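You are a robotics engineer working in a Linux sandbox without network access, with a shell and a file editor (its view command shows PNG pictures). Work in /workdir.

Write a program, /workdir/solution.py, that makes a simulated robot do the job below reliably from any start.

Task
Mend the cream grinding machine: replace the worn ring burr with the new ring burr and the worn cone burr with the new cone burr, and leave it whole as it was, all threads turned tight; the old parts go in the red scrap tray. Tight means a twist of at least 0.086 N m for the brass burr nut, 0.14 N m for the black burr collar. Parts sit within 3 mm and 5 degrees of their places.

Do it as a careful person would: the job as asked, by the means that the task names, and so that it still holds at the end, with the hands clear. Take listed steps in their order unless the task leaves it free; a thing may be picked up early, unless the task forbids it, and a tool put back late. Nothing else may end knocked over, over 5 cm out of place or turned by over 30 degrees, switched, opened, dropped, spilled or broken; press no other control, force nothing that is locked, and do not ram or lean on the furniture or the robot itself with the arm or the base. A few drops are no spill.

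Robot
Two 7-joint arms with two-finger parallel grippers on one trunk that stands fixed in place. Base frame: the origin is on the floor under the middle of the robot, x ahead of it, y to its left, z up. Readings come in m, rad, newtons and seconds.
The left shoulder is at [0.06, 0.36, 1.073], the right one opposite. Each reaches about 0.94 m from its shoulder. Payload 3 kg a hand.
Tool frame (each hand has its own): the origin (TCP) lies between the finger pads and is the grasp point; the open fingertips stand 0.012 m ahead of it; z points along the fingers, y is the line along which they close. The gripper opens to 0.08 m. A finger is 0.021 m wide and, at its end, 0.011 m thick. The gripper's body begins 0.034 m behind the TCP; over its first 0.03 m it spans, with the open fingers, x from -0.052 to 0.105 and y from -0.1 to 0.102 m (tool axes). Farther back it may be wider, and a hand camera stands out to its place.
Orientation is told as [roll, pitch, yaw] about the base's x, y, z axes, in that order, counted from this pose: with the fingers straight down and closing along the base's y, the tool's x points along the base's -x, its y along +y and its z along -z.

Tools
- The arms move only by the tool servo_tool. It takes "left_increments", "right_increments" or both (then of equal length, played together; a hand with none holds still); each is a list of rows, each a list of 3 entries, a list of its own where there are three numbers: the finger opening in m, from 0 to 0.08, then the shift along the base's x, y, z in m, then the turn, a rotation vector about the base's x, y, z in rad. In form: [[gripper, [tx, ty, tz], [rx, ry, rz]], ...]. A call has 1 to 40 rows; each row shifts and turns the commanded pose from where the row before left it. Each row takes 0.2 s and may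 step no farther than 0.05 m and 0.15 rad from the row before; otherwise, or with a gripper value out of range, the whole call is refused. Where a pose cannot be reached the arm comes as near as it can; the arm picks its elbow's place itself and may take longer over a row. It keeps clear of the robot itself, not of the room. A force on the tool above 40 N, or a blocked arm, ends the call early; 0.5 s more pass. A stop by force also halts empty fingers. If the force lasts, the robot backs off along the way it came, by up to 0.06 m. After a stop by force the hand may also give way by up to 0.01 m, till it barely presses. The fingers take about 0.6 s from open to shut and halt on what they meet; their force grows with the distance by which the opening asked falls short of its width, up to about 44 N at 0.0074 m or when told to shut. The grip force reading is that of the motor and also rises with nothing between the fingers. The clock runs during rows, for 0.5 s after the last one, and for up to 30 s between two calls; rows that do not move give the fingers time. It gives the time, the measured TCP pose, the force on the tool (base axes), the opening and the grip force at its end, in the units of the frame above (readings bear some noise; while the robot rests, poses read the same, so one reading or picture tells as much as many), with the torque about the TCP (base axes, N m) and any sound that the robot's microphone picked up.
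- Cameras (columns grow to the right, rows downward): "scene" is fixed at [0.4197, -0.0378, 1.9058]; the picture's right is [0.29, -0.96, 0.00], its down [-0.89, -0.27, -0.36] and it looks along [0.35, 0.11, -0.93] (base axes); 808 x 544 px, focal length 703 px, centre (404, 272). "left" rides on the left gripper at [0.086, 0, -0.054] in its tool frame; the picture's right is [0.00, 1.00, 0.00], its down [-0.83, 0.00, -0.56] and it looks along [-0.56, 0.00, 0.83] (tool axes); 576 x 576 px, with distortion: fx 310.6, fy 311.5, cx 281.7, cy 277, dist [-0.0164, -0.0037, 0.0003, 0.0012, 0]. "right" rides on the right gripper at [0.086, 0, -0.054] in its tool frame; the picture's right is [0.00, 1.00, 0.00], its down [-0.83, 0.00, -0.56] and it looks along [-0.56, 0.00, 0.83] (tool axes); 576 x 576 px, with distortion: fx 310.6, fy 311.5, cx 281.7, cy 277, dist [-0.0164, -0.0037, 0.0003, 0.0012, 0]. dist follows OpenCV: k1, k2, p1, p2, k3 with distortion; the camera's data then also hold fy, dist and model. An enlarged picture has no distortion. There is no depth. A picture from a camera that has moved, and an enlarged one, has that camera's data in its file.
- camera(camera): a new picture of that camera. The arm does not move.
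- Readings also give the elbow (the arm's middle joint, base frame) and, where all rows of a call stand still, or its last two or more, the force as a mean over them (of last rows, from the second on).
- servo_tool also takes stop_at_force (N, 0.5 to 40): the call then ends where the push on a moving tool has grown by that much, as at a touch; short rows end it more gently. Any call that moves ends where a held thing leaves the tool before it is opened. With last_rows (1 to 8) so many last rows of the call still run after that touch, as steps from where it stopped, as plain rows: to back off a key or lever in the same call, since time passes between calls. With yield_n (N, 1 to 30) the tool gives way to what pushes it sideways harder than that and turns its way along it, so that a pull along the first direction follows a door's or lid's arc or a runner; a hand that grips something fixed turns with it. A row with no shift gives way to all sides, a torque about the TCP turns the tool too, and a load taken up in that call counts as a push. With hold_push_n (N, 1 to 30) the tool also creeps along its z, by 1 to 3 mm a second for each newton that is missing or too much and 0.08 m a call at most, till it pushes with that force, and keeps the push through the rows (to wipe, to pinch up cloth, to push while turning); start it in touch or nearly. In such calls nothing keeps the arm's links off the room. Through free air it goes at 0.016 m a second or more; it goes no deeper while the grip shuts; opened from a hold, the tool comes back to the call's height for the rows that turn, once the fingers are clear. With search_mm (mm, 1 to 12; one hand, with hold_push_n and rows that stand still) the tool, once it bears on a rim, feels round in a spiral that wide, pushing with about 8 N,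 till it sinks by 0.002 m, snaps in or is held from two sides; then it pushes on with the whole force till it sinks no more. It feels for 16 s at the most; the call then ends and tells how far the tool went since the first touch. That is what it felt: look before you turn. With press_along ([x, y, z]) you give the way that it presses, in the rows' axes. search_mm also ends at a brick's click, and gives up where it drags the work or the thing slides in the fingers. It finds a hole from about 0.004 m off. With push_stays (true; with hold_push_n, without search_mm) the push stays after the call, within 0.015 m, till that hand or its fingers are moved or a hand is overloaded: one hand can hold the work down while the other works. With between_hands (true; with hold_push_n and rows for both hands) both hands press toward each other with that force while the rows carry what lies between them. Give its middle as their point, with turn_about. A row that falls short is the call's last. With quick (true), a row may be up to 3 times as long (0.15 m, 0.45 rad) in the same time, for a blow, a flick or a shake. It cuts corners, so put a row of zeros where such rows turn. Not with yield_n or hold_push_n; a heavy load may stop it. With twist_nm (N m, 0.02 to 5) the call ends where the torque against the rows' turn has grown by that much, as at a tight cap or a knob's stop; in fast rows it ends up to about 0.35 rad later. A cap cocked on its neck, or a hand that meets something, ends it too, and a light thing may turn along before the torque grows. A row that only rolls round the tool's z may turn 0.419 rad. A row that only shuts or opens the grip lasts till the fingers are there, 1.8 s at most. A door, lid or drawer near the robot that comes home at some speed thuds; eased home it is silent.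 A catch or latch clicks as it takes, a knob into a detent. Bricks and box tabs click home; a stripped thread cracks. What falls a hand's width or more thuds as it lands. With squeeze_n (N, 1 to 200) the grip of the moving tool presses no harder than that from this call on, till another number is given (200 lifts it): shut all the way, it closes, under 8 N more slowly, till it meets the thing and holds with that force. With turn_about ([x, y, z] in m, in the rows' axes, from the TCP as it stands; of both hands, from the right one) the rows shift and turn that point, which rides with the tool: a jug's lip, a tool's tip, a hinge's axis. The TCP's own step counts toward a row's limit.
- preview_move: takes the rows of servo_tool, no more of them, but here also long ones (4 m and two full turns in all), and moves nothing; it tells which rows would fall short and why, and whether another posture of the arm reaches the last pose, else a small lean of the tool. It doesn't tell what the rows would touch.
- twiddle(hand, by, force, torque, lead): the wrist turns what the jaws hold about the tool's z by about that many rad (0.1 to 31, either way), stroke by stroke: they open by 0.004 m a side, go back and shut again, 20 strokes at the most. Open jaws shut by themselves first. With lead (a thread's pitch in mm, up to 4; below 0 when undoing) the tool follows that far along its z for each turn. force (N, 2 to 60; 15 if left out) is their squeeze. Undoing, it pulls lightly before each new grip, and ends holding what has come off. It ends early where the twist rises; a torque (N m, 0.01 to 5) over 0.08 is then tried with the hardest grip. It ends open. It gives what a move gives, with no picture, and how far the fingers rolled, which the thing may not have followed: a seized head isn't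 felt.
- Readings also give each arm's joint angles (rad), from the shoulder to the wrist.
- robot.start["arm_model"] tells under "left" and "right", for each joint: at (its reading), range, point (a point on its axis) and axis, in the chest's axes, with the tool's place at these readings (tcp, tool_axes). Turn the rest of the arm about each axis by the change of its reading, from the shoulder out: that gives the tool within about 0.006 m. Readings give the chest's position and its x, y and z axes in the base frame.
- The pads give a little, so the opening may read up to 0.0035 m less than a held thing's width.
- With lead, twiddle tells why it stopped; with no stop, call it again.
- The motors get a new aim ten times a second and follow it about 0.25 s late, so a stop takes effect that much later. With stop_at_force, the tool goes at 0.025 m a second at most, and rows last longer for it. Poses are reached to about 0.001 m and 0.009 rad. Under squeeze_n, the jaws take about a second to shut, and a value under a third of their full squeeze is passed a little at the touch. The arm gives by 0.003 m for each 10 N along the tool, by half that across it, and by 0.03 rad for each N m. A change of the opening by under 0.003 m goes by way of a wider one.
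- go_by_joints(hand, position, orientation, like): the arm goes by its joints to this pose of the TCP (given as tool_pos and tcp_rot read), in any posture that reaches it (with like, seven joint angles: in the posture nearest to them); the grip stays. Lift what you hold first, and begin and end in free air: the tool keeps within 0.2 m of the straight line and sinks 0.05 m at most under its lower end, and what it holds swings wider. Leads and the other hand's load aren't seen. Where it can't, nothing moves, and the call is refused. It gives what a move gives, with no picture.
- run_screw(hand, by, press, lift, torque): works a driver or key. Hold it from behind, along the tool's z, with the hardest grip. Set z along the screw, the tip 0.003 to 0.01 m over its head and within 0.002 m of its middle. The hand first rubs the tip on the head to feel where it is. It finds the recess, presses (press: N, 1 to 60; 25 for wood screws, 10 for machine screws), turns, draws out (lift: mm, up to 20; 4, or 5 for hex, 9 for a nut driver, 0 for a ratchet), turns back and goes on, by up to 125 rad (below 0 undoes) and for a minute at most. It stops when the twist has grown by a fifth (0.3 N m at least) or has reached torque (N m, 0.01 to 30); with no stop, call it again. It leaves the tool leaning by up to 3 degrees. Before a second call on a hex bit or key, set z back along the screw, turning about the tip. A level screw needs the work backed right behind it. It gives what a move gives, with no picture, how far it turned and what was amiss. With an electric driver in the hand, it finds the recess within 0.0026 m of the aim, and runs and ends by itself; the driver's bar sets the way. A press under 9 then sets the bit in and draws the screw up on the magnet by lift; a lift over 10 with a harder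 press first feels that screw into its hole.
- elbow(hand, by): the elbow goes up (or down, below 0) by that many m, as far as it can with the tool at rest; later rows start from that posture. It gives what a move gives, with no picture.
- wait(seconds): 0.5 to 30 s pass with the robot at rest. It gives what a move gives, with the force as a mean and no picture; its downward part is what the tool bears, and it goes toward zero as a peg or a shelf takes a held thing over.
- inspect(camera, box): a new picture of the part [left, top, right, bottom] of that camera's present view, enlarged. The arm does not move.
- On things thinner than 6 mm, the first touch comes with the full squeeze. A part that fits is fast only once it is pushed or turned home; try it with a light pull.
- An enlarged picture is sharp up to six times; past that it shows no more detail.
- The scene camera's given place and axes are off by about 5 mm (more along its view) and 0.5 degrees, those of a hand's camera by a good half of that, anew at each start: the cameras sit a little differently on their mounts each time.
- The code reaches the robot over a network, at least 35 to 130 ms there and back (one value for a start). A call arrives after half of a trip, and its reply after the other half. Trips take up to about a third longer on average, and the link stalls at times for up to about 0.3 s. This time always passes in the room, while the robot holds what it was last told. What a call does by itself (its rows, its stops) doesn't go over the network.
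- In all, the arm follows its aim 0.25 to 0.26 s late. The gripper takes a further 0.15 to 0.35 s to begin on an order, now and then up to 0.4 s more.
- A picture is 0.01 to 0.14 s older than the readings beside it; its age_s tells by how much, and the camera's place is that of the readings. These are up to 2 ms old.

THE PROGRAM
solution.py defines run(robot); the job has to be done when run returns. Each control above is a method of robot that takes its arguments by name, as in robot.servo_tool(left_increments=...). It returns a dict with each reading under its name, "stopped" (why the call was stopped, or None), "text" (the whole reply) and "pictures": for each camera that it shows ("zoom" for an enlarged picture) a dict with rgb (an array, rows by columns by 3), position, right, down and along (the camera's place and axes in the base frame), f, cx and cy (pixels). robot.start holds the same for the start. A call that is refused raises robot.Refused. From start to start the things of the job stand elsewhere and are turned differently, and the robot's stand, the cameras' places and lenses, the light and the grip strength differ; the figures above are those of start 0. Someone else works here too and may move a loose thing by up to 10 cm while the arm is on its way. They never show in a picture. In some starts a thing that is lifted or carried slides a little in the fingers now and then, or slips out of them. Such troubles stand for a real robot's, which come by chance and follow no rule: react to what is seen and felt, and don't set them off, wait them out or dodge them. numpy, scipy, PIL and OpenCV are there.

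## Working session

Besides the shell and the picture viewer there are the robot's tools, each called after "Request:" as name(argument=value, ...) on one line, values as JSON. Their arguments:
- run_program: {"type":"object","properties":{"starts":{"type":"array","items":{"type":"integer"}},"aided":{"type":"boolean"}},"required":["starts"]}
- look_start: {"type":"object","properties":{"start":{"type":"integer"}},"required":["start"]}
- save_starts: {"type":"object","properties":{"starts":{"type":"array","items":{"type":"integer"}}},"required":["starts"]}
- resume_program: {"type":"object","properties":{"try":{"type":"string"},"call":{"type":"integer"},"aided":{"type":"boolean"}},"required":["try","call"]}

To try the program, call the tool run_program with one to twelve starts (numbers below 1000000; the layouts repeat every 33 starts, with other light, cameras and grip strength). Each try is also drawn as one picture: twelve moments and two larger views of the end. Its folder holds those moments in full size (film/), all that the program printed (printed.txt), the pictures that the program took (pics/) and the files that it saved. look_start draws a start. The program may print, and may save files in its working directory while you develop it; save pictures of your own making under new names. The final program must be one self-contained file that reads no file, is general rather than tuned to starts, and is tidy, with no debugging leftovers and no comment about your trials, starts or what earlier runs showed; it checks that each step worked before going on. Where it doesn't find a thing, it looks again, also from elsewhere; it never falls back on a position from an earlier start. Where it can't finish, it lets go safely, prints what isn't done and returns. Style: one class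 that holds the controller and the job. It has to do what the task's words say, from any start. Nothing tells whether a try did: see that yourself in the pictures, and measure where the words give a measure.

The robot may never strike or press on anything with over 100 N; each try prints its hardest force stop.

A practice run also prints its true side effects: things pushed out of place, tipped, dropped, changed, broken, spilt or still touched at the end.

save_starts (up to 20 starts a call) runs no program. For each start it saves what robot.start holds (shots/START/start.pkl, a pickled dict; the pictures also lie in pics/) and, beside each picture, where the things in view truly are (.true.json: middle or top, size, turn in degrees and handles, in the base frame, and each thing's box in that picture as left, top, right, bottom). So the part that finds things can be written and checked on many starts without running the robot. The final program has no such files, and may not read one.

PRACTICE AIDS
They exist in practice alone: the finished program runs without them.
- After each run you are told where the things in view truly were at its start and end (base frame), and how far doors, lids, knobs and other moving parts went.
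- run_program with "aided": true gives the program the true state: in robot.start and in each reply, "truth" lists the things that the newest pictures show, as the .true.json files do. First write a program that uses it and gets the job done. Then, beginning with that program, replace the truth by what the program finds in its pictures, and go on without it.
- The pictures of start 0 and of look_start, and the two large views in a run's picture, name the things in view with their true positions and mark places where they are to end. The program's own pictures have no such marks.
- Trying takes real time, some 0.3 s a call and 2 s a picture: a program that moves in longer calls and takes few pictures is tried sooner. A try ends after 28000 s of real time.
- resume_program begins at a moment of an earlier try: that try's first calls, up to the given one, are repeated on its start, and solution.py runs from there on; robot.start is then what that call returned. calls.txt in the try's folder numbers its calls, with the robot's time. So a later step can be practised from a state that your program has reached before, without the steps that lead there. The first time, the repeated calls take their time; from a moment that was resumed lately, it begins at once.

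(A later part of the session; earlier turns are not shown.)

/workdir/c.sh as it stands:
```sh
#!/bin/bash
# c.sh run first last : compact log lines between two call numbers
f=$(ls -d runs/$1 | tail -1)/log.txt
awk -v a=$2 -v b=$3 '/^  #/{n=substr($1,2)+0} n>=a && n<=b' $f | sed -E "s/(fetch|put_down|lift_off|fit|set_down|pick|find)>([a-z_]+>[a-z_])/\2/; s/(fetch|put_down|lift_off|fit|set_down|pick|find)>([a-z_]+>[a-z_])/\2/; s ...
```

```bash
cd /workdir; ls runs/031_start417 runs/031_start417/film | head -40; for r in 031_start417 031_start483 031_start411; do echo == $r; n=$(grep -n "BEGIN fit .* collar" runs/$r/log.txt | tail -1 | cut -d: -f1); tail -n +$n runs/$r/log.txt | grep -E "roll|feel|find_on|locate" | head -24 | sed -E 's/move>fit>//; s/E\[[^]]*\]//; s/; the commanded.*//; s/\{.*\}//' | cut -c1-210; done
```

```text
runs/031_start417:
calls.txt
film
film.png
index.jsonl
log.txt
pics
printed.txt
solution.py

runs/031_start417/film:
00_0s.png
01_32s.png
02_73s.png
03_121s.png
04_176s.png
05_247s.png
06_312s.png
07_437s.png
08_603s.png
09_746s.png
10_875s.png
11_984s.png
== 031_start417
      locate ['collar'] (0.002, 0.003, 0.05) foot [0.7104 0.0102 0.9317] moved [-0.2 -0.   0.3] lean 0.9 seen 0.95 
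  #433 834.4 roll l n9 p[0.7087, 0.0107, 0.9549] e[-3.7, 1.1, -0.1] r[-0.004, -0.009, 1.395] F[0.1, -0.3, -0.8] T0.03  w0.0591 g31.8  
  #439 844.6 feel l n21 p[0.7131, 0.01, 0.8918] e[-1.9, 1.9, 6.9] r[-0.007, 0.0, 1.412] F[5.4, -1.4, -2.3] T0.01  w0.0591 g31.5  stopped in row 20 (left hand): the force on the tool changed by as much as was as
  #441 850.1 screw_down>roll l n19 p[0.7127, 0.0099, 0.8905] e[-2.3, 1.8, 1.4] r[-0.006, -0.002, 2.337] F[6.7, -1.9, -1.2] T0.01  w0.0591 g32.3  
  #442 851.5 screw_down>comes_free>feel l n4 p[0.7126, 0.0099, 0.8905] e[-2.4, 1.8, -4.6] r[-0.006, -0.002, 2.335] F[3.5, -0.6, -0.5] T0.02  w0.0591 g31.7  stopped in row 4 (left hand): the force on the tool ch
  #445 858.1 screw_down>regrip>roll l n15 p[0.7101, 0.0094, 0.8881] e[-4.9, 1.3, -1.0] r[0.001, -0.002, 1.405] F[-0.2, 0.2, -0.5] T-0.01  w0.0709 g0.1  
  #449 866.3 screw_down>roll l n19 p[0.7133, 0.0093, 0.8871] e[-2.8, 1.4, -0.5] r[0.0, 0.0, 2.33] F[4.1, 1.0, -0.1] T-0.01  w0.0592 g32.0  
  #451 871.5 screw_down>regrip>roll l n15 p[0.712, 0.0104, 0.8872] e[-4.1, 2.5, -0.4] r[-0.005, 0.004, 1.407] F[0.8, 0.3, -0.6] T-0.01  w0.071 g0.1  
  #457 879.9 screw_down>roll l n19 p[0.7121, 0.0099, 0.8868] e[-4.3, 1.9, 1.5] r[-0.005, 0.003, -0.211] F[0.5, 0.1, -0.1] T0.02  w0.0593 g32.3  stopped in row 7 (left hand): the torque grew by the amount asked
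  #459 882.8 screw_down>regrip>roll l n5 p[0.7117, 0.0098, 0.8872] e[-0.4, -0.1, 0.4] r[-0.009, 0.007, 1.408] F[-0.5, -0.1, 1.0] T0.02  w0.0712 g0.1  
  #462 887.9 screw_down>tighten>roll l n28 p[0.7127, 0.0097, 0.8872] e[0.1, -0.0, 0.7] r[0.0, 0.0, 1.314] F[1.1, -0.1, -0.1] T-0.04  w0.059 g31.9  stopped in row 4 (left hand): the torque grew by the amount ask
  #464 890.2 screw_down>tighten>regrip>roll l n2 p[0.7128, 0.0099, 0.8873] e[0.1, 0.2, 0.1] r[0.0, 0.0, 1.412] F[-0.1, 0.1, -0.2] T0.0  w0.0713 g0.0  
  #466 893.5 screw_down>tighten>roll l n10 p[0.7127, 0.01, 0.8872] e[0.0, 0.3, 0.1] r[0.0, 0.0, 1.397] F[0.5, 0.1, -0.1] T-0.18  w0.0593 g31.0  stopped in row 2 (left hand): the torque grew by the amount asked
  #468 895.8 screw_down>tighten>regrip>roll l n2 p[0.7127, 0.01, 0.8872] e[0.0, 0.0, 0.0] r[0.0, 0.0, 1.405] F[0.0, 0.3, -0.1] T0.03  w0.0714 g0.0  
  #470 898.6 screw_down>tighten>roll l n28 p[0.7127, 0.01, 0.8872] e[0.0, 0.0, 0.3] r[0.0, 0.0, 1.382] F[-0.3, 0.7, 0.3] T-0.18  w0.0592 g31.9  stopped in row 3 (left hand): the torque grew by the amount asked
  #472 901.2 screw_down>tighten>regrip>roll l n2 p[0.7127, 0.01, 0.8872] e[0.0, 0.0, 0.0] r[0.0, 0.0, 1.409] F[0.5, 0.2, -0.5] T0.0  w0.0712 g0.0  
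  #474 903.9 screw_down>tighten>roll l n10 p[0.7127, 0.01, 0.8871] e[0.0, 0.0, 0.0] r[0.002, 0.0, 1.395] F[0.5, 0.4, 0.1] T-0.21  w0.0591 g31.6  stopped in row 2 (left hand): the torque grew by the amount asked
  #476 906.2 screw_down>tighten>regrip>roll l n2 p[0.7127, 0.0101, 0.887] e[0.0, 0.1, -0.1] r[0.002, 0.0, 1.412] F[0.6, 0.5, -0.5] T0.03  w0.0712 g0.1  
  #480 912.5 find_on_machine>look_at_machine>set_fingers l n1 p[0.7123, 0.0093, 0.9466] e[-0.4, -0.7, -0.5] r[0.002, 0.0, 1.412] F[-0.46, -0.1, 0.11] T0.0  w0.0797 g0.0  
  #481 916.4 find_on_machine>look_at_machine>go l n16 p[0.7122, 0.0095, 0.9449] e[-0.2, -0.1, 0.5] r[-0.004, -0.002, -0.484] F[-0.17, -0.12, 0.25] T0.0  w0.0797 g0.0  
  #482 PIC 70 left zoom find_on_machine>look_at_machine>close_up
      locate ['collar'] (0.001, 0.002, 0.04) foot [0.7126 0.0096 0.8655] moved [0.3 0.1 0. ] lean 0.1 seen 0.89 
      locate ['seat', 'shaft', 'cone', 'nut', 'ring'] (0.001, 0.0003, 0.0001) foot [0.7127 0.0097 0.7515] moved [0.3 0.1 0.1] lean 0.0 seen 0.42 
    -> find_on_machine ['left', 'collar'] True
== 031_start483
      locate ['collar'] (0.002, 0.003, 0.05) foot [0.7125 0.0075 0.9302] moved [-0.2 -0.2  0.1] lean 0.3 seen 0.94 
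  #460 862.9 roll l n9 p[0.7122, 0.0091, 0.9549] e[-0.5, -0.7, -0.4] r[-0.002, 0.0, 1.405] F[0.2, -0.6, -0.9] T-0.02  w0.0596 g24.0  
  #463 869.7 feel l n21 p[0.7127, 0.0102, 0.893] e[-0.5, -0.7, 7.0] r[0.0, -0.002, 1.403] F[0.2, 0.6, 0.0] T-0.01  w0.0596 g25.0  stopped in row 19 (left hand): the force on the tool changed by as much as was a
  #465 875.1 screw_down>roll l n19 p[0.7127, 0.0103, 0.8917] e[-0.5, -0.6, 1.4] r[0.0, 0.0, 2.339] F[0.5, 1.0, 2.7] T-0.05  w0.0596 g24.2  
  #466 876.5 screw_down>comes_free>feel l n4 p[0.7127, 0.0103, 0.8917] e[-0.5, -0.6, -4.6] r[0.0, 0.0, 2.344] F[-0.9, 0.2, -0.7] T-0.03  w0.0596 g23.9  stopped in row 4 (left hand): the force on the tool change
  #469 882.6 screw_down>regrip>roll l n15 p[0.7132, 0.0102, 0.8908] e[-0.0, -0.7, 0.5] r[0.0, 0.003, 1.414] F[-0.5, -0.1, 0.1] T-0.05  w0.0713 g0.0  
  #471 888.8 screw_down>roll l n19 p[0.713, 0.0098, 0.8899] e[-0.2, -1.1, 1.3] r[0.004, 0.0, 2.346] F[0.7, -0.3, 0.5] T0.0  w0.0592 g27.2  
  #473 893.5 screw_down>regrip>roll l n15 p[0.7134, 0.0096, 0.8892] e[0.2, -1.3, 0.6] r[0.0, 0.0, 1.41] F[0.5, -0.9, -0.3] T-0.01  w0.0712 g0.1  
  #476 898.3 screw_down>roll l n19 p[0.7131, 0.0099, 0.8887] e[0.4, -1.2, 1.8] r[0.0, 0.0, -0.255] F[-0.2, -0.2, -1.1] T0.03  w0.0593 g23.0  stopped in row 7 (left hand): the torque grew by the amount asked
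  #478 901.5 screw_down>regrip>roll l n6 p[0.7131, 0.0093, 0.8883] e[0.0, -0.6, -0.4] r[-0.002, 0.0, 1.408] F[0.8, -0.3, 0.4] T-0.01  w0.0711 g0.0  
  #480 905.9 screw_down>tighten>roll l n28 p[0.7127, 0.0095, 0.8882] e[-0.4, -0.4, -0.2] r[-0.002, 0.0, 1.276] F[-1.1, -1.3, 1.0] T-0.11  w0.0586 g40.6  stopped in row 5 (left hand): the torque grew by the amou
  #482 908.3 screw_down>tighten>regrip>roll l n2 p[0.7125, 0.0089, 0.8886] e[-0.2, -0.6, 0.4] r[-0.001, 0.002, 1.415] F[0.2, 0.7, -0.4] T0.0  w0.0712 g0.1  
  #487 913.7 screw_down>tighten>roll l n10 p[0.7129, 0.0106, 0.8885] e[0.1, 0.5, 0.3] r[0.004, -0.003, 1.396] F[-0.4, 0.3, 0.1] T-0.04  w0.0592 g40.8  stopped in row 2 (left hand): the torque grew by the amount
  #489 915.9 screw_down>tighten>regrip>roll l n2 p[0.7129, 0.0106, 0.8885] e[0.0, 0.0, 0.0] r[0.003, -0.004, 1.412] F[-0.4, 0.2, 0.0] T-0.04  w0.0709 g0.2  
  #493 920.4 screw_down>tighten>roll l n28 p[0.7127, 0.0092, 0.8885] e[0.1, -0.3, 0.3] r[-0.002, 0.003, 1.377] F[0.4, -0.1, 0.0] T-0.2  w0.059 g41.2  stopped in row 3 (left hand): the torque grew by the amount 
  #495 922.8 screw_down>tighten>regrip>roll l n2 p[0.7126, 0.0091, 0.8885] e[-0.1, -0.1, 0.0] r[-0.002, 0.003, 1.412] F[-0.6, 1.4, -0.5] T-0.01  w0.0709 g0.1  
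  #498 926.4 screw_down>tighten>roll l n10 p[0.7127, 0.0092, 0.8885] e[-0.1, -0.6, 0.1] r[-0.002, 0.005, 1.402] F[0.6, 0.2, -0.2] T-0.21  w0.059 g41.2  stopped in row 2 (left hand): the torque grew by the amoun
  #500 928.5 screw_down>tighten>regrip>roll l n2 p[0.7127, 0.0091, 0.8885] e[0.0, -0.1, 0.0] r[-0.002, 0.005, 1.41] F[0.2, -0.4, -0.5] T0.02  w0.0711 g0.0  
  #505 935.4 find_on_machine>look_at_machine>set_fingers l n1 p[0.7119, 0.0099, 0.9482] e[-0.8, 0.1, -0.3] r[-0.002, 0.002, 1.409] F[0.05, 0.21, 0.17] T0.0  w0.0801 g0.2  
  #506 939.1 find_on_machine>look_at_machine>go l n16 p[0.7129, 0.0098, 0.9446] e[0.2, 0.0, -0.1] r[0.004, 0.001, -0.487] F[-0.08, -0.23, -0.13] T-0.03  w0.0801 g0.0  
  #507 PIC 81 left zoom find_on_machine>look_at_machine>close_up
      locate ['collar'] (0.001, 0.002, 0.04) foot [0.7127 0.0096 0.8653] moved [-0.  -0.3 -0.4] lean 0.1 seen 0.9 
      locate ['seat', 'shaft', 'cone', 'nut', 'ring'] (0.001, 0.0003, 0.0001) foot [0.7119 0.0118 0.7517] moved [-0.8  2.  -0.1] lean 0.0 seen 0.36 
    -> find_on_machine ['left', 'collar'] True
== 031_start411
      locate ['collar'] (0.002, 0.003, 0.05) foot [0.708  0.007  0.9281] moved [-0.   0.2  0.2] lean 0.3 seen 0.93 
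  #424 781.8 roll r n15 p[0.7081, 0.0091, 0.9537] e[-4.0, -0.3, -2.2] r[-0.002, 0.004, -2.325] F[-0.1, -1.1, -0.4] T-0.01  w0.0591 g32.2  
  #430 792.2 feel r n22 p[0.7128, 0.0098, 0.8933] e[-2.5, -0.6, 7.0] r[-0.002, -0.003, -2.316] F[1.0, 1.4, -1.3] T-0.05  w0.0591 g31.7  stopped in row 20 (right hand): the force on the tool changed by as much a
  #432 797.7 screw_down>roll r n19 p[0.7125, 0.0096, 0.8918] e[-2.8, -0.8, 1.2] r[-0.001, -0.004, -1.391] F[-1.1, -0.1, 3.6] T-0.01  w0.0591 g32.3  
  #433 799.2 screw_down>comes_free>feel r n4 p[0.7125, 0.0096, 0.8918] e[-2.8, -0.8, -4.8] r[-0.002, -0.003, -1.386] F[0.0, 0.9, -0.6] T0.0  w0.0591 g32.2  stopped in row 4 (right hand): the force on the tool c
  #436 805.1 screw_down>regrip>roll r n15 p[0.7125, 0.01, 0.8906] e[-2.8, -0.4, 0.0] r[0.0, 0.0, -2.316] F[-0.3, -0.1, 0.3] T-0.01  w0.0711 g0.1  
  #438 811.6 screw_down>roll r n19 p[0.7123, 0.0098, 0.8893] e[-3.0, -0.6, 0.4] r[0.002, 0.0, -1.389] F[5.3, 2.5, 1.3] T0.04  w0.0593 g32.1  
  #440 817.4 screw_down>regrip>roll r n15 p[0.7122, 0.009, 0.8884] e[-3.1, -1.4, -0.5] r[-0.002, 0.002, -2.318] F[0.7, -0.2, 0.3] T0.01  w0.0712 g0.1  
  #442 821.1 screw_down>roll r n19 p[0.7124, 0.0097, 0.8882] e[-2.9, -0.7, 1.0] r[-0.002, 0.001, 2.332] F[-0.5, 1.1, 0.7] T0.04  w0.0589 g31.8  stopped in row 7 (right hand): the torque grew by the amount asked
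  #444 824.3 screw_down>regrip>roll r n5 p[0.7115, 0.0079, 0.8887] e[-0.9, -1.8, 0.5] r[0.0, 0.004, -2.314] F[0.6, 0.1, 0.0] T-0.02  w0.0709 g0.1  
  #450 832.2 screw_down>tighten>roll r n28 p[0.7125, 0.0094, 0.8892] e[0.1, -0.2, 0.4] r[0.004, -0.004, -2.419] F[-0.1, -0.5, 0.4] T-0.09  w0.059 g31.9  stopped in row 4 (right hand): the torque grew by the amo
  #452 834.8 screw_down>tighten>regrip>roll r n2 p[0.7123, 0.0097, 0.8884] e[-0.2, 0.3, -0.8] r[0.004, -0.002, -2.314] F[0.3, -0.4, -0.5] T0.0  w0.0712 g0.0  
  #454 837.5 screw_down>tighten>roll r n10 p[0.7125, 0.0095, 0.8887] e[0.0, 0.1, -0.4] r[0.002, -0.002, -2.328] F[-0.3, -0.3, -0.7] T-0.27  w0.0588 g32.0  stopped in row 2 (right hand): the torque grew by the a
  #456 839.7 screw_down>tighten>regrip>roll r n2 p[0.7127, 0.0092, 0.8898] e[0.2, -0.3, 1.1] r[0.002, -0.002, -2.309] F[0.4, 0.0, -0.3] T0.02  w0.0712 g0.1  
  #458 842.6 screw_down>tighten>roll r n28 p[0.7127, 0.0093, 0.8897] e[0.2, -0.2, 1.3] r[0.002, -0.002, -2.332] F[0.0, 0.0, 0.8] T-0.18  w0.0591 g32.3  stopped in row 3 (right hand): the torque grew by the amou
  #460 844.9 screw_down>tighten>regrip>roll r n2 p[0.7128, 0.0093, 0.8897] e[0.1, 0.0, 0.0] r[0.002, -0.002, -2.314] F[-0.6, -0.2, 0.1] T-0.01  w0.0714 g0.1  
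  #463 848.6 screw_down>tighten>roll r n10 p[0.7128, 0.0093, 0.8897] e[0.6, -0.1, 0.1] r[0.002, -0.002, -2.33] F[0.1, -0.4, 0.1] T-0.13  w0.0591 g31.7  stopped in row 2 (right hand): the torque grew by the amou
  #465 850.9 screw_down>tighten>regrip>roll r n2 p[0.7125, 0.0085, 0.8899] e[-0.3, -0.8, 0.2] r[0.002, -0.002, -2.314] F[-0.1, -0.5, 0.9] T0.0  w0.0712 g0.1  
  #473 861.1 find_on_machine>look_at_machine>set_fingers r n1 p[0.7132, 0.0105, 0.949] e[0.4, 0.6, -0.6] r[0.002, -0.002, -2.318] F[-0.21, -0.08, 0.02] T-0.01  w0.0799 g0.0  
  #474 867.1 find_on_machine>look_at_machine>go r n27 p[0.7112, 0.0098, 0.9454] e[-0.9, 0.4, 0.2] r[0.001, -0.005, 0.52] F[0.21, -0.4, 0.07] T-0.03  w0.0799 g0.0  
  #475 PIC 63 right zoom find_on_machine>look_at_machine>close_up
      locate ['collar'] (0.001, 0.002, 0.04) foot [0.7123 0.0095 0.8654] moved [ 0.2  0.1 -0.9] lean 0.1 seen 0.92 
      locate ['seat', 'shaft', 'cone', 'nut', 'ring'] (0.001, 0.0003, 0.0001) foot [0.7117 0.0091 0.7522] moved [-0.5 -0.3 -0.1] lean 0.0 seen 0.42 
    -> find_on_machine ['right', 'collar'] True
```

```bash
cd /workdir && for r in 031_start450 031_start483 031_start516 031_start408 031_start549 031_start417; do echo == $r; awk '/BEGIN (lift_off|set_down|pick|fit) .* hopper/{p=1} /BEGIN bring/{p=0} p' runs/$r/log.txt | grep -E "grip>set_fingers|release>set_fingers" | sed -E 's/E\[[^]]*\]//; s/; the commanded.*//; s/\{.*\}//; s/F\[[^]]*\]//' | cut -c1-170; done
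```

```text
== 031_start450
  #76 144.5 move>fetch>lift_off>close_on>grip>set_fingers r n1 p[0.7131, 0.0099, 0.9353] e[0.3, 0.3, -0.0] r[0.003, -0.002, 0.515]  T-0.03  w0.0574 g26.7  
  #83 159.1 move>put_down>set_down>release>set_fingers r n1 p[0.6487, -0.1588, 0.7951] e[0.9, -0.0, 0.0] r[-0.002, 0.002, 0.623]  T-0.02  w0.0693 g0.1  
  #482 891.8 move>fetch>pick>close_on>grip>set_fingers r n1 p[0.6485, -0.159, 0.7948] e[1.0, 0.6, 0.5] r[0.0, 0.0, 0.612]  T-0.02  w0.0573 g26.0  
  #496 926.6 move>fit>release>set_fingers r n1 p[0.7147, 0.0091, 0.9344] e[0.6, -0.5, 0.0] r[0.009, 0.014, 0.583]  T0.01  w0.0691 g0.1  
== 031_start483
  #78 148.2 move>fetch>lift_off>close_on>grip>set_fingers r n1 p[0.7133, 0.0101, 0.9335] e[-0.1, -0.2, -0.7] r[0.004, 0.0, 0.516]  T-0.01  w0.0573 g25.4  
  #85 162.0 move>put_down>set_down>release>set_fingers r n1 p[0.6476, -0.1572, 0.7934] e[0.8, -0.0, 0.0] r[-0.002, -0.001, 0.616]  T0.0  w0.0693 g0.1  
  #522 961.7 move>fetch>pick>close_on>grip>set_fingers r n1 p[0.6472, -0.1577, 0.7947] e[-1.1, -2.6, -0.1] r[-0.005, -0.002, 0.62]  T0.02  w0.0574 g24.7  
  #535 995.1 move>fit>release>set_fingers r n1 p[0.7112, 0.0099, 0.934] e[0.3, -0.2, 0.1] r[-0.016, -0.01, 0.569]  T0.03  w0.0694 g0.0  
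== 031_start516
  #64 117.8 move>fetch>lift_off>close_on>grip>set_fingers r n1 p[0.714, 0.01, 0.9346] e[-0.2, 0.2, -0.7] r[-0.002, 0.0, 0.515]  T-0.01  w0.0575 g22.4  
  #71 137.2 move>put_down>set_down>release>set_fingers r n1 p[0.6504, -0.1564, 0.7947] e[0.2, 0.1, 0.0] r[0.002, 0.001, 0.618]  T0.0  w0.0693 g0.1  
  #442 853.1 move>fetch>pick>close_on>grip>set_fingers r n1 p[0.6498, -0.1561, 0.7951] e[0.6, 0.5, -0.1] r[-0.002, 0.0, 0.619]  T-0.01  w0.0575 g22.2  
  #455 895.4 move>fit>release>set_fingers r n1 p[0.7133, 0.0072, 0.9334] e[-0.6, -2.7, -0.4] r[-0.014, -0.004, 0.583]  T0.0  w0.0693 g0.0  
== 031_start408
  #57 94.2 move>fetch>lift_off>close_on>grip>set_fingers r n1 p[0.7129, 0.0599, 0.9351] e[0.4, -0.2, -0.6] r[0.0, -0.002, 0.576]  T0.02  w0.057 g27.8  
  #64 108.6 move>put_down>set_down>release>set_fingers r n1 p[0.636, -0.1095, 0.7952] e[-0.6, -0.2, -0.1] r[-0.002, -0.002, 0.459]  T-0.02  w0.0693 g0.2  
  #450 779.8 move>fetch>pick>close_on>grip>set_fingers r n1 p[0.6356, -0.1086, 0.7957] e[-0.2, 0.2, 0.4] r[0.002, -0.005, 0.459]  T0.0  w0.0574 g27.3  
  #460 797.3 move>fit>release>set_fingers r n1 p[0.715, 0.0568, 0.9639] e[1.0, -0.2, -0.1] r[0.0, 0.007, 0.567]  T0.0  w0.069 g0.0  heard: snap
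== 031_start549
  #57 93.0 move>fetch>lift_off>close_on>grip>set_fingers r n1 p[0.7131, 0.011, 0.9354] e[0.1, -0.3, 0.2] r[-0.009, 0.001, 0.518]  T0.04  w0.0576 g28.2  
  #64 107.5 move>put_down>set_down>release>set_fingers r n1 p[0.6498, -0.1577, 0.7953] e[0.3, 0.2, 0.0] r[0.0, 0.0, 0.616]  T-0.01  w0.0694 g0.2  
  #425 786.0 move>fetch>pick>close_on>grip>set_fingers r n1 p[0.6494, -0.1577, 0.7948] e[-0.4, 0.4, 0.3] r[0.002, 0.001, 0.627]  T0.01  w0.0571 g28.5  
  #434 799.8 move>fit>release>set_fingers r n1 p[0.7135, 0.0099, 0.9348] e[-0.1, 0.4, 0.0] r[0.005, 0.0, 0.504]  T0.0  w0.0693 g0.0  
== 031_start417
  #79 157.6 move>fetch>lift_off>close_on>grip>set_fingers r n1 p[0.7131, 0.0095, 0.9346] e[0.3, -0.9, -0.1] r[0.005, 0.004, 0.515]  T-0.01  w0.0573 g31.9  
  #86 172.0 move>put_down>set_down>release>set_fingers r n1 p[0.6489, -0.161, 0.7945] e[1.4, -0.5, 0.0] r[0.002, 0.002, 0.618]  T-0.04  w0.0691 g0.0  
  #496 938.5 move>fetch>pick>close_on>grip>set_fingers r n1 p[0.6484, -0.1622, 0.794] e[-3.0, -2.0, -3.3] r[-0.006, -0.002, 0.611]  T-0.02  w0.0572 g31.5  
  #508 956.0 move>fit>release>set_fingers r n1 p[0.7125, 0.0099, 0.9343] e[-2.7, -0.7, 0.0] r[0.002, 0.003, 0.51]  T0.01  w0.0692 g0.1  
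```

```bash
cd /workdir && W=250 bash c.sh 031_start450 483 503 | grep -v "has_col\|is_mist"; echo; W=250 bash c.sh 031_start408 451 466 | grep -v "has_col\|is_mist"
```

```text
#483 893.2 move>fetch>pick r n4 p[0.6484,-0.1588,0.8256] e[0.9,0.8,1.3] r[0.0,0.0,0.612] F[-0.1,0.1,-0.3] T-0.01 E[0.28,-0.26,1.29] w0.0573 g26.4  
BEGIN fit right hopper
#484 897.1 move>fit>go r n15 p[0.7133,0.0107,0.9844] e[0.5,1.2,1.1] r[0.002,-0.005,0.52] F[0.4,-1.2,-1.3] T0.0 E[0.29,-0.22,1.25] w0.0573 g26.2  
#485 898.1 move>fit>go r n2 p[0.7134,0.0105,0.9847] e[0.6,1.0,1.4] r[0.002,-0.005,0.52] F[0.01,0.06,-0.65] T-0.01 E[0.29,-0.21,1.25] w0.0573 g26.3  
#486 PIC 78 right zoom move>look_in_hand
locate ['hopper'] foot [0.714  0.0106 0.9417] moved [ 0.6 -0.   0.1] lean 0.6 seen 0.84 
#487 899.5 move>fit>roll r n2 p[0.7134,0.0106,0.9845] e[0.6,1.1,1.2] r[0.001,-0.005,0.511] F[-0.3,-0.2,-0.6] T0.02 E[0.29,-0.21,1.25] w0.0573 g25.9  
#488 900.9 move>fit>home_in r n4 p[0.7146,0.0104,0.955] e[2.3,0.8,1.3] r[0.001,-0.005,0.511] F[-0.09,0.16,-0.87] T-0.01 E[0.3,-0.21,1.24] w0.0573 g26.4  
#489 901.8 move>home_in>trim r n2 p[0.7128,0.0093,0.9536] e[2.3,0.3,0.9] r[-0.002,0.002,0.503] F[0.0,-0.3,-0.4] T0.02 E[0.3,-0.21,1.24] w0.0573 g25.6  
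#490 902.8 move>home_in>trim r n2 p[0.7129,0.0091,0.9534] e[2.7,-0.1,0.6] r[-0.002,0.002,0.511] F[0.8,-1.3,-1.1] T0.02 E[0.29,-0.21,1.24] w0.0573 g26.4  
#491 903.9 move>home_in>trim r n2 p[0.712,0.0097,0.9534] e[2.1,0.2,0.4] r[-0.002,0.002,0.511] F[0.2,-0.2,0.3] T0.01 E[0.3,-0.21,1.24] w0.0573 g26.1  
#492 905.9 move>fit>feel r n11 p[0.7121,0.0097,0.9449] e[2.2,0.2,18.2] r[0.002,-0.003,0.503] F[0.5,-0.8,0.5] T0.02 E[0.3,-0.21,1.24] w0.0573 g26.1 row 7: F; the commanded pose now lies on the row's line,as far along as the tool got
#493 PIC 79 right zoom move>look_in_hand
locate ['hopper'] foot [0.7127 0.0098 0.9019] moved [0.1 0.  0.1] lean 0.6 seen 0.85 
#494 924.2 move>fit>feel_round r n2 p[0.7141,0.0096,0.9345] e[4.2,0.1,-10.4] r[0.012,0.016,0.583] F[0.26,-0.2,6.78] T0.08 E[0.3,-0.21,1.23] w0.0573 g25.6 the right tool went since the first touch: [0.0018,-0.0002,-0.0004]
#495 925.5 move>fit>feel r n4 p[0.7138,0.0098,0.9344] e[-0.3,0.2,7.7] r[0.009,0.014,0.583] F[-0.6,-0.7,0.7] T-0.02 E[0.3,-0.21,1.23] w0.0573 g26.0 row 3: F; the commanded pose now lies on the row's line,as far along as the tool got
#496 926.6 move>release r n1 p[0.7147,0.0091,0.9344] e[0.6,-0.5,0.0] r[0.009,0.014,0.583] F[-0.76,-0.01,0.12] T0.01 E[0.3,-0.22,1.23] w0.0691 g0.1  
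#497 928.6 move>fit>back_up r n7 p[0.7146,0.0099,0.9933] e[0.5,0.3,-1.1] r[0.009,0.014,0.583] F[-0.06,-0.05,0.16] T-0.01 E[0.3,-0.22,1.25] w0.0691 g0.0  
#498 929.8 move>find_on_machine>look_at_machine r n1 p[0.7146,0.0099,0.9933] e[0.5,0.3,-1.1] r[0.009,0.014,0.583] F[-0.1,0.21,-0.17] T-0.01 E[0.3,-0.22,1.25] w0.0802 g0.0  
#499 931.0 move>find_on_machine>look_at_machine>go r n3 p[0.7127,0.0096,1.0016] e[-0.1,0.1,-1.1] r[-0.001,-0.002,0.515] F[0.36,-0.05,0.1] T0.03 E[0.29,-0.22,1.26] w0.0802 g0.1  
#500 PIC 80 right zoom move>find_on_machine>look_at_machine
locate ['hopper'] foot [0.7132 0.0098 0.8917] moved [ 0.4  0.2 -0. ] lean 0.3 seen 0.95 
locate ['seat','shaft','cone','nut','ring','collar'] foot [0.7131 0.0098 0.7517] moved [0.3 0.3 0. ] lean 0.0 seen 0.45 
-> find_on_machine ['right','hopper'] True
#501 932.3 place_machine>look_at_machine r n1 p[0.7127,0.0096,1.0014] e[-0.1,0.1,-1.3] r[-0.001,-0.002,0.515] F[0.15,0.09,0.13] T0.0 E[0.29,-0.22,1.26] w0.0802 g0.0  
#502 933.3 place_machine>look_at_machine>go r n2 p[0.7127,0.0096,1.0015] e[-0.1,0.1,-1.2] r[-0.001,-0.002,0.515] F[0.08,-0.24,0.09] T0.04 E[0.29,-0.22,1.26] w0.0802 g0.0  
#503 PIC 81 right zoom place_machine>look_at_machine
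locate ['collar','hopper'] foot [0.7133 0.0096 0.7517] moved [0.5 0.1 0. ] lean 0.0 seen 0.91 

#451 781.8 move>fetch>pick r n4 p[0.6349,-0.1089,0.824] e[-0.9,-0.1,-1.3] r[0.002,-0.005,0.459] F[0.3,1.1,-0.6] T-0.03 E[0.28,-0.26,1.29] w0.0569 g27.2  heard: pop
BEGIN fit right hopper
#452 785.8 move>fit>go r n15 p[0.7106,0.06,0.9846] e[-1.7,0.2,0.7] r[-0.002,-0.001,0.576] F[-0.5,-0.3,-0.2] T-0.02 E[0.31,-0.2,1.21] w0.0569 g26.4  
#453 786.7 move>fit>go r n2 p[0.7117,0.0602,0.9842] e[-0.6,0.4,0.3] r[0.0,0.0,0.574] F[-0.09,0.34,-0.49] T0.03 E[0.31,-0.2,1.22] w0.0569 g26.7  
#454 PIC 58 right zoom move>look_in_hand
locate ['hopper'] foot [0.706  0.0571 0.9399] moved [-5.3 -2.7 -0.6] lean 4.7 seen 0.43 
locate ['hopper'] foot [0.6987 0.0541 0.9444] moved [-12.5  -5.8   3.9] lean 18.6 seen 0.56 
locate ['hopper'] foot [0.7119 0.0651 0.93  ] moved [0.7 5.2 0. ] lean 15.3 seen 0.42 
locate ['hopper'] foot [0.7101 0.062  0.9128] moved [-1.1  2.1 -6.7] lean 1.9 seen 0.89 
#455 790.2 move>fit>roll r n2 p[0.7117,0.0603,0.9842] e[-0.6,0.5,0.3] r[0.0,-0.002,0.566] F[0.5,-0.3,0.0] T0.02 E[0.31,-0.2,1.22] w0.0569 g26.2   cpu2.5
#456 791.4 move>fit>home_in r n3 p[0.7135,0.0594,0.9827] e[-0.4,1.4,0.0] r[0.0,-0.002,0.566] F[0.02,0.06,-0.51] T0.01 E[0.31,-0.2,1.21] w0.0569 g26.8  
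#457 792.4 move>home_in>trim r n2 p[0.714,0.0576,0.9838] e[-0.1,0.8,1.1] r[0.0,-0.002,0.566] F[0.4,0.4,-0.3] T-0.03 E[0.31,-0.2,1.21] w0.0569 g26.4  
#458 793.4 move>home_in>trim r n2 p[0.7138,0.0576,0.9824] e[-0.2,0.6,0.4] r[0.0,0.0,0.566] F[0.1,0.2,0.3] T0.0 E[0.31,-0.2,1.21] w0.0569 g26.9  
#459 796.1 move>fit>feel r n11 p[0.7139,0.0575,0.964] e[-0.1,0.5,8.3] r[0.006,-0.005,0.567] F[-1.0,2.8,0.7] T-0.03 E[0.31,-0.2,1.21] w0.0569 g26.2 row 10: F; the commanded pose now lies on the row's line,as far along as the tool got
#460 797.3 move>release r n1 p[0.715,0.0568,0.9639] e[1.0,-0.2,-0.1] r[0.0,0.007,0.567] F[-0.35,0.72,-0.08] T0.0 E[0.31,-0.2,1.2] w0.069 g0.0  heard: snap
#461 799.2 move>fit>back_up r n7 p[0.7148,0.0568,1.0247] e[0.8,-0.2,0.7] r[0.0,0.007,0.567] F[-0.45,0.12,0.39] T0.02 E[0.31,-0.2,1.21] w0.069 g0.2  
#462 800.2 move>find_on_machine>look_at_machine r n1 p[0.7148,0.0568,1.0246] e[0.8,-0.2,0.6] r[0.0,0.007,0.567] F[-0.03,-0.04,0.1] T0.0 E[0.31,-0.2,1.21] w0.0799 g0.1  
#463 801.4 move>find_on_machine>look_at_machine>go r n3 p[0.7123,0.0595,1.0046] e[-0.0,-0.3,1.3] r[-0.002,-0.002,0.576] F[0.06,0.0,-0.36] T-0.04 E[0.31,-0.2,1.21] w0.0799 g0.1  
#464 PIC 59 right zoom move>find_on_machine>look_at_machine
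locate ['hopper'] foot [0.712  0.0599 0.8917] moved [-0.3  0.2 -0.6] lean 0.2 seen 0.96 
locate ['seat','shaft','cone','nut','ring','collar'] foot [0.7123 0.0598 0.7523] moved [-0. -0. -0.] lean 0.0 seen 0.41 
-> find_on_machine ['right','hopper'] True
#465 802.7 place_machine>look_at_machine r n1 p[0.7123,0.0595,1.0046] e[-0.0,-0.3,1.3] r[-0.002,-0.002,0.576] F[0.08,-0.06,-0.13] T0.0 E[0.31,-0.2,1.21] w0.0799 g0.2  
#466 803.7 place_machine>look_at_machine>go r n2 p[0.7123,0.0595,1.0046] e[-0.0,-0.3,1.3] r[-0.002,-0.002,0.576] F[-0.18,-0.34,-0.05] T-0.01 E[0.31,-0.2,1.21] w0.0799 g0.1  
```

Request:
run_program(starts=[366,367,368,370,372,373,374,376,377,379,380,382])

```text
start 366: the program ran to its end; ended at 842 s after 496 calls; force stops 0; side effects: none; picture: runs/032_start366/film.png
truly, at the start (base frame, m): new cone burr middle [0.75, 0.104, 0.764], turned 14.0 degrees; new ring burr middle [0.692, 0.204, 0.764], turned -130.0 degrees; bean hopper middle [0.763, -0.04, 0.923], turned -90.0 degrees; black burr collar middle [0.763, -0.04, 0.885], turned -90.0 degrees; walnut hopper lid middle [0.763, -0.04, 0.955], turned -90.0 degrees; scrap top [0.858, -0.285, 0.756], turned -90.0 degrees
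truly, at the end (base frame, m): bean hopper middle [0.763, -0.04, 0.923], turned -91.0 degrees; black burr collar middle [0.763, -0.04, 0.885], turned 114.0 degrees; walnut hopper lid middle [0.763, -0.04, 0.955], turned -91.0 degrees; worn ring burr middle [0.857, -0.323, 0.768], turned -25.0 degrees; worn cone burr middle [0.84, -0.259, 0.768], turned -118.0 degrees; scrap top [0.858, -0.285, 0.756], turned -90.0 degrees
the nut holds against a twist of 0.11 N m or more
the collar holds against a twist of 0.17 N m or more
the machine is mended

start 367: the program ran to its end; ended at 843 s after 465 calls; force stops 0; side effects: none; picture: runs/032_start367/film.png
truly, at the start (base frame, m): new cone burr middle [0.744, 0.211, 0.764], turned -43.0 degrees; new ring burr middle [0.825, 0.164, 0.764], turned -152.0 degrees; bean hopper middle [0.763, -0.04, 0.923], turned -90.0 degrees; black burr collar middle [0.763, -0.04, 0.885], turned -90.0 degrees; walnut hopper lid middle [0.763, -0.04, 0.955], turned -90.0 degrees; scrap top [0.858, -0.285, 0.756], turned -90.0 degrees; cream grinding machine middle [0.745, -0.041, 0.826], turned -90.0 degrees
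truly, at the end (base frame, m): bean hopper middle [0.764, -0.04, 0.923], turned -92.0 degrees; black burr collar middle [0.764, -0.04, 0.885], turned 86.0 degrees; walnut hopper lid middle [0.764, -0.04, 0.955], turned -92.0 degrees; worn ring burr middle [0.86, -0.326, 0.768], turned -39.0 degrees; worn cone burr middle [0.841, -0.258, 0.768], turned -119.0 degrees; scrap top [0.858, -0.285, 0.756], turned -90.0 degrees
the nut holds against a twist of 0.11 N m or more
the collar holds against a twist of 0.17 N m or more
the machine is mended

start 368: the program ran to its end; ended at 914 s after 510 calls; force stops 0; side effects: none; picture: runs/032_start368/film.png
truly, at the start (base frame, m): new cone burr middle [0.759, 0.021, 0.764], turned -59.0 degrees; new ring burr middle [0.813, 0.113, 0.764], turned -168.0 degrees; bean hopper middle [0.713, -0.09, 0.923], turned -90.0 degrees; black burr collar middle [0.713, -0.09, 0.885], turned -90.0 degrees; walnut hopper lid middle [0.713, -0.09, 0.955], turned -90.0 degrees; scrap top [0.808, -0.335, 0.756], turned -90.0 degrees
truly, at the end (base frame, m): bean hopper middle [0.713, -0.09, 0.923], turned -91.0 degrees; black burr collar middle [0.713, -0.09, 0.885], turned 77.0 degrees; walnut hopper lid middle [0.713, -0.09, 0.955], turned -91.0 degrees; worn ring burr middle [0.807, -0.299, 0.768], turned 157.0 degrees; worn cone burr middle [0.805, -0.363, 0.768], turned -28.0 degrees; scrap top [0.808, -0.335, 0.756], turned -90.0 degrees
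the nut holds against a twist of 0.11 N m or more
the collar holds against a twist of 0.17 N m or more
the machine is mended

start 370: the program ran to its end; ended at 912 s after 485 calls; force stops 0; side effects: none; picture: runs/032_start370/film.png
truly, at the start (base frame, m): new cone burr middle [0.7, 0.257, 0.764], turned -103.0 degrees; new ring burr middle [0.836, 0.172, 0.764], turned -38.0 degrees; bean hopper middle [0.713, 0.01, 0.923], turned -90.0 degrees; black burr collar middle [0.713, 0.01, 0.885], turned -90.0 degrees; walnut hopper lid middle [0.713, 0.01, 0.955], turned -90.0 degrees; scrap top [0.808, -0.235, 0.756], turned -90.0 degrees
truly, at the end (base frame, m): bean hopper middle [0.713, 0.009, 0.923], turned -88.0 degrees; black burr collar middle [0.713, 0.01, 0.885], turned 76.0 degrees; walnut hopper lid middle [0.713, 0.009, 0.955], turned -88.0 degrees; worn ring burr middle [0.808, -0.271, 0.768], turned 152.0 degrees; worn cone burr middle [0.808, -0.208, 0.768], turned -37.0 degrees; scrap top [0.808, -0.235, 0.756], turned -90.0 degrees
the nut holds against a twist of 0.11 N m or more
the collar holds against a twist of 0.17 N m or more
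the machine is mended

start 372: the program ran to its end; ended at 894 s after 509 calls; force stops 0; side effects: none; picture: runs/032_start372/film.png
truly, at the start (base frame, m): new cone burr middle [0.672, 0.129, 0.764], turned 152.0 degrees; new ring burr middle [0.737, 0.156, 0.764], turned 111.0 degrees; bean hopper middle [0.763, -0.04, 0.923], turned -90.0 degrees; black burr collar middle [0.763, -0.04, 0.885], turned -90.0 degrees; walnut hopper lid middle [0.763, -0.04, 0.955], turned -90.0 degrees; scrap top [0.858, -0.285, 0.756], turned -90.0 degrees
truly, at the end (base frame, m): new cone burr middle [0.763, -0.04, 0.879], turned 147.0 degrees; new ring burr middle [0.763, -0.04, 0.876], turned 48.0 degrees; bean hopper middle [0.779, -0.137, 0.781], turned -83.0 degrees; brass burr nut middle [0.763, -0.04, 0.899], turned 179.0 degrees; black burr collar middle [0.763, -0.04, 0.885], turned 112.0 degrees; walnut hopper lid middle [0.811, -0.133, 0.781], turned -83.0 degrees; worn ring burr middle [0.859, -0.324, 0.768], turned -39.0 degrees; worn cone burr middle [0.843, -0.259, 0.768], turned -133.0 degrees; scrap top [0.858, -0.285, 0.756], turned -90.0 degrees
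the hopper slipped out of the right hand
the nut holds against a twist of 0.11 N m or more
the collar holds against a twist of 0.17 N m or more
neither hand can get at the hopper where it seems to be
stopped: the hopper is nowhere to be seen within reach
not done: the hopper to the machine

start 373: the program ran to its end; ended at 822 s after 480 calls; force stops 0; side effects: none; picture: runs/032_start373/film.png
truly, at the start (base frame, m): new cone burr middle [0.765, 0.15, 0.764], turned -60.0 degrees; new ring burr middle [0.785, 0.217, 0.764], turned 0.0 degrees; bean hopper middle [0.713, -0.04, 0.923], turned -90.0 degrees; black burr collar middle [0.713, -0.04, 0.885], turned -90.0 degrees; walnut hopper lid middle [0.713, -0.04, 0.955], turned -90.0 degrees; scrap top [0.808, -0.285, 0.756], turned -90.0 degrees; cream grinding machine middle [0.695, -0.04, 0.826], turned -90.0 degrees
truly, at the end (base frame, m): bean hopper middle [0.714, -0.04, 0.923], turned -91.0 degrees; black burr collar middle [0.713, -0.04, 0.885], turned 21.0 degrees; walnut hopper lid middle [0.714, -0.04, 0.955], turned -91.0 degrees; worn ring burr middle [0.808, -0.321, 0.768], turned -26.0 degrees; worn cone burr middle [0.81, -0.256, 0.768], turned 156.0 degrees; scrap top [0.808, -0.285, 0.756], turned -90.0 degrees
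the nut holds against a twist of 0.11 N m or more
the collar holds against a twist of 0.17 N m or more
the machine is mended

start 374: the program ran to its end; ended at 837 s after 488 calls; force stops 0; side effects: none; picture: runs/032_start374/film.png
truly, at the start (base frame, m): new cone burr middle [0.596, 0.075, 0.764], turned 108.0 degrees; new ring burr middle [0.688, 0.149, 0.764], turned 8.0 degrees; bean hopper middle [0.713, -0.09, 0.923], turned -90.0 degrees; black burr collar middle [0.713, -0.09, 0.885], turned -90.0 degrees; walnut hopper lid middle [0.713, -0.09, 0.955], turned -90.0 degrees; scrap top [0.808, -0.335, 0.756], turned -90.0 degrees
truly, at the end (base frame, m): bean hopper middle [0.713, -0.09, 0.923], turned -91.0 degrees; black burr collar middle [0.713, -0.09, 0.885], turned -24.0 degrees; walnut hopper lid middle [0.713, -0.09, 0.955], turned -91.0 degrees; worn ring burr middle [0.811, -0.3, 0.768], turned 158.0 degrees; worn cone burr middle [0.807, -0.363, 0.768], turned -29.0 degrees; scrap top [0.808, -0.335, 0.756], turned -90.0 degrees
the nut holds against a twist of 0.11 N m or more
the collar holds against a twist of 0.17 N m or more
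the machine is mended

start 376: the program ran to its end; ended at 895 s after 520 calls; force stops 0; side effects: none; picture: runs/032_start376/film.png
truly, at the start (base frame, m): new cone burr middle [0.631, 0.047, 0.764], turned -83.0 degrees; new ring burr middle [0.752, 0.195, 0.764], turned -18.0 degrees; bean hopper middle [0.763, -0.04, 0.923], turned -90.0 degrees; black burr collar middle [0.763, -0.04, 0.885], turned -90.0 degrees; walnut hopper lid middle [0.763, -0.04, 0.955], turned -90.0 degrees; scrap top [0.858, -0.285, 0.756], turned -90.0 degrees; cream grinding machine middle [0.745, -0.04, 0.826], turned -90.0 degrees
truly, at the end (base frame, m): bean hopper middle [0.763, -0.039, 0.923], turned -91.0 degrees; black burr collar middle [0.763, -0.04, 0.885], turned 114.0 degrees; walnut hopper lid middle [0.763, -0.039, 0.955], turned -91.0 degrees; worn ring burr middle [0.858, -0.253, 0.768], turned -49.0 degrees; worn cone burr middle [0.838, -0.312, 0.768], turned -123.0 degrees; scrap top [0.858, -0.285, 0.756], turned -90.0 degrees
the nut holds against a twist of 0.11 N m or more
the new ring slipped out of the left hand
the collar holds against a twist of 0.17 N m or more
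the machine is mended

start 377: the program ran to its end; ended at 878 s after 509 calls; force stops 0; side effects: none; picture: runs/032_start377/film.png
truly, at the start (base frame, m): new cone burr middle [0.629, 0.177, 0.764], turned -151.0 degrees; new ring burr middle [0.844, 0.131, 0.764], turned 36.0 degrees; bean hopper middle [0.713, 0.01, 0.923], turned -90.0 degrees; black burr collar middle [0.713, 0.01, 0.885], turned -90.0 degrees; walnut hopper lid middle [0.713, 0.01, 0.955], turned -90.0 degrees; scrap top [0.808, -0.235, 0.756], turned -90.0 degrees
truly, at the end (base frame, m): bean hopper middle [0.714, 0.01, 0.923], turned -90.0 degrees; black burr collar middle [0.713, 0.01, 0.885], turned 60.0 degrees; walnut hopper lid middle [0.714, 0.01, 0.955], turned -90.0 degrees; worn ring burr middle [0.809, -0.199, 0.768], turned -35.0 degrees; worn cone burr middle [0.806, -0.262, 0.768], turned 149.0 degrees; scrap top [0.808, -0.235, 0.756], turned -90.0 degrees
the nut holds against a twist of 0.11 N m or more
the collar holds against a twist of 0.17 N m or more
the machine is mended

start 379: the program ran to its end; ended at 798 s after 480 calls; force stops 0; side effects: none; picture: runs/032_start379/film.png
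truly, at the start (base frame, m): new cone burr middle [0.61, 0.107, 0.764], turned -24.0 degrees; new ring burr middle [0.695, 0.246, 0.764], turned 72.0 degrees; bean hopper middle [0.713, 0.01, 0.923], turned -90.0 degrees; black burr collar middle [0.713, 0.01, 0.885], turned -90.0 degrees; walnut hopper lid middle [0.713, 0.01, 0.955], turned -90.0 degrees; scrap top [0.808, -0.235, 0.756], turned -90.0 degrees
truly, at the end (base frame, m): bean hopper middle [0.713, 0.01, 0.923], turned -91.0 degrees; black burr collar middle [0.713, 0.01, 0.885], turned 100.0 degrees; walnut hopper lid middle [0.713, 0.01, 0.955], turned -91.0 degrees; worn ring burr middle [0.808, -0.199, 0.768], turned -36.0 degrees; worn cone burr middle [0.808, -0.263, 0.768], turned 152.0 degrees; scrap top [0.808, -0.235, 0.756], turned -90.0 degrees
the nut holds against a twist of 0.11 N m or more
the collar holds against a twist of 0.17 N m or more
the machine is mended

start 380: the program ran to its end; ended at 882 s after 524 calls; force stops 0; side effects: none; picture: runs/032_start380/film.png
truly, at the start (base frame, m): new cone burr middle [0.611, 0.202, 0.764], turned 51.0 degrees; new ring burr middle [0.831, 0.114, 0.764], turned -46.0 degrees; bean hopper middle [0.713, 0.01, 0.923], turned -90.0 degrees; black burr collar middle [0.713, 0.01, 0.885], turned -90.0 degrees; walnut hopper lid middle [0.713, 0.01, 0.955], turned -90.0 degrees; scrap top [0.808, -0.235, 0.756], turned -90.0 degrees
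truly, at the end (base frame, m): bean hopper middle [0.714, 0.01, 0.923], turned -91.0 degrees; black burr collar middle [0.713, 0.01, 0.885], turned -173.0 degrees; walnut hopper lid middle [0.714, 0.01, 0.955], turned -91.0 degrees; worn ring burr middle [0.806, -0.271, 0.768], turned 152.0 degrees; worn cone burr middle [0.809, -0.212, 0.768], turned -38.0 degrees; scrap top [0.808, -0.235, 0.756], turned -90.0 degrees
the nut holds against a twist of 0.11 N m or more
the collar holds against a twist of 0.17 N m or more
the machine is mended

start 382: the program ran to its end; ended at 871 s after 491 calls; force stops 0; side effects: none; picture: runs/032_start382/film.png
truly, at the start (base frame, m): new cone burr middle [0.679, 0.19, 0.764], turned 61.0 degrees; new ring burr middle [0.729, 0.3, 0.764], turned -139.0 degrees; bean hopper middle [0.763, 0.06, 0.923], turned -90.0 degrees; black burr collar middle [0.763, 0.06, 0.885], turned -90.0 degrees; walnut hopper lid middle [0.763, 0.06, 0.955], turned -90.0 degrees; scrap top [0.858, -0.185, 0.756], turned -90.0 degrees
truly, at the end (base frame, m): bean hopper middle [0.764, 0.059, 0.923], turned -89.0 degrees; black burr collar middle [0.763, 0.06, 0.885], turned 115.0 degrees; walnut hopper lid middle [0.764, 0.059, 0.955], turned -89.0 degrees; worn ring burr middle [0.854, -0.227, 0.768], turned -118.0 degrees; worn cone burr middle [0.858, -0.168, 0.768], turned -5.0 degrees; scrap top [0.858, -0.185, 0.756], turned -90.0 degrees
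the nut holds against a twist of 0.11 N m or more
the collar holds against a twist of 0.17 N m or more
the machine is mended
```

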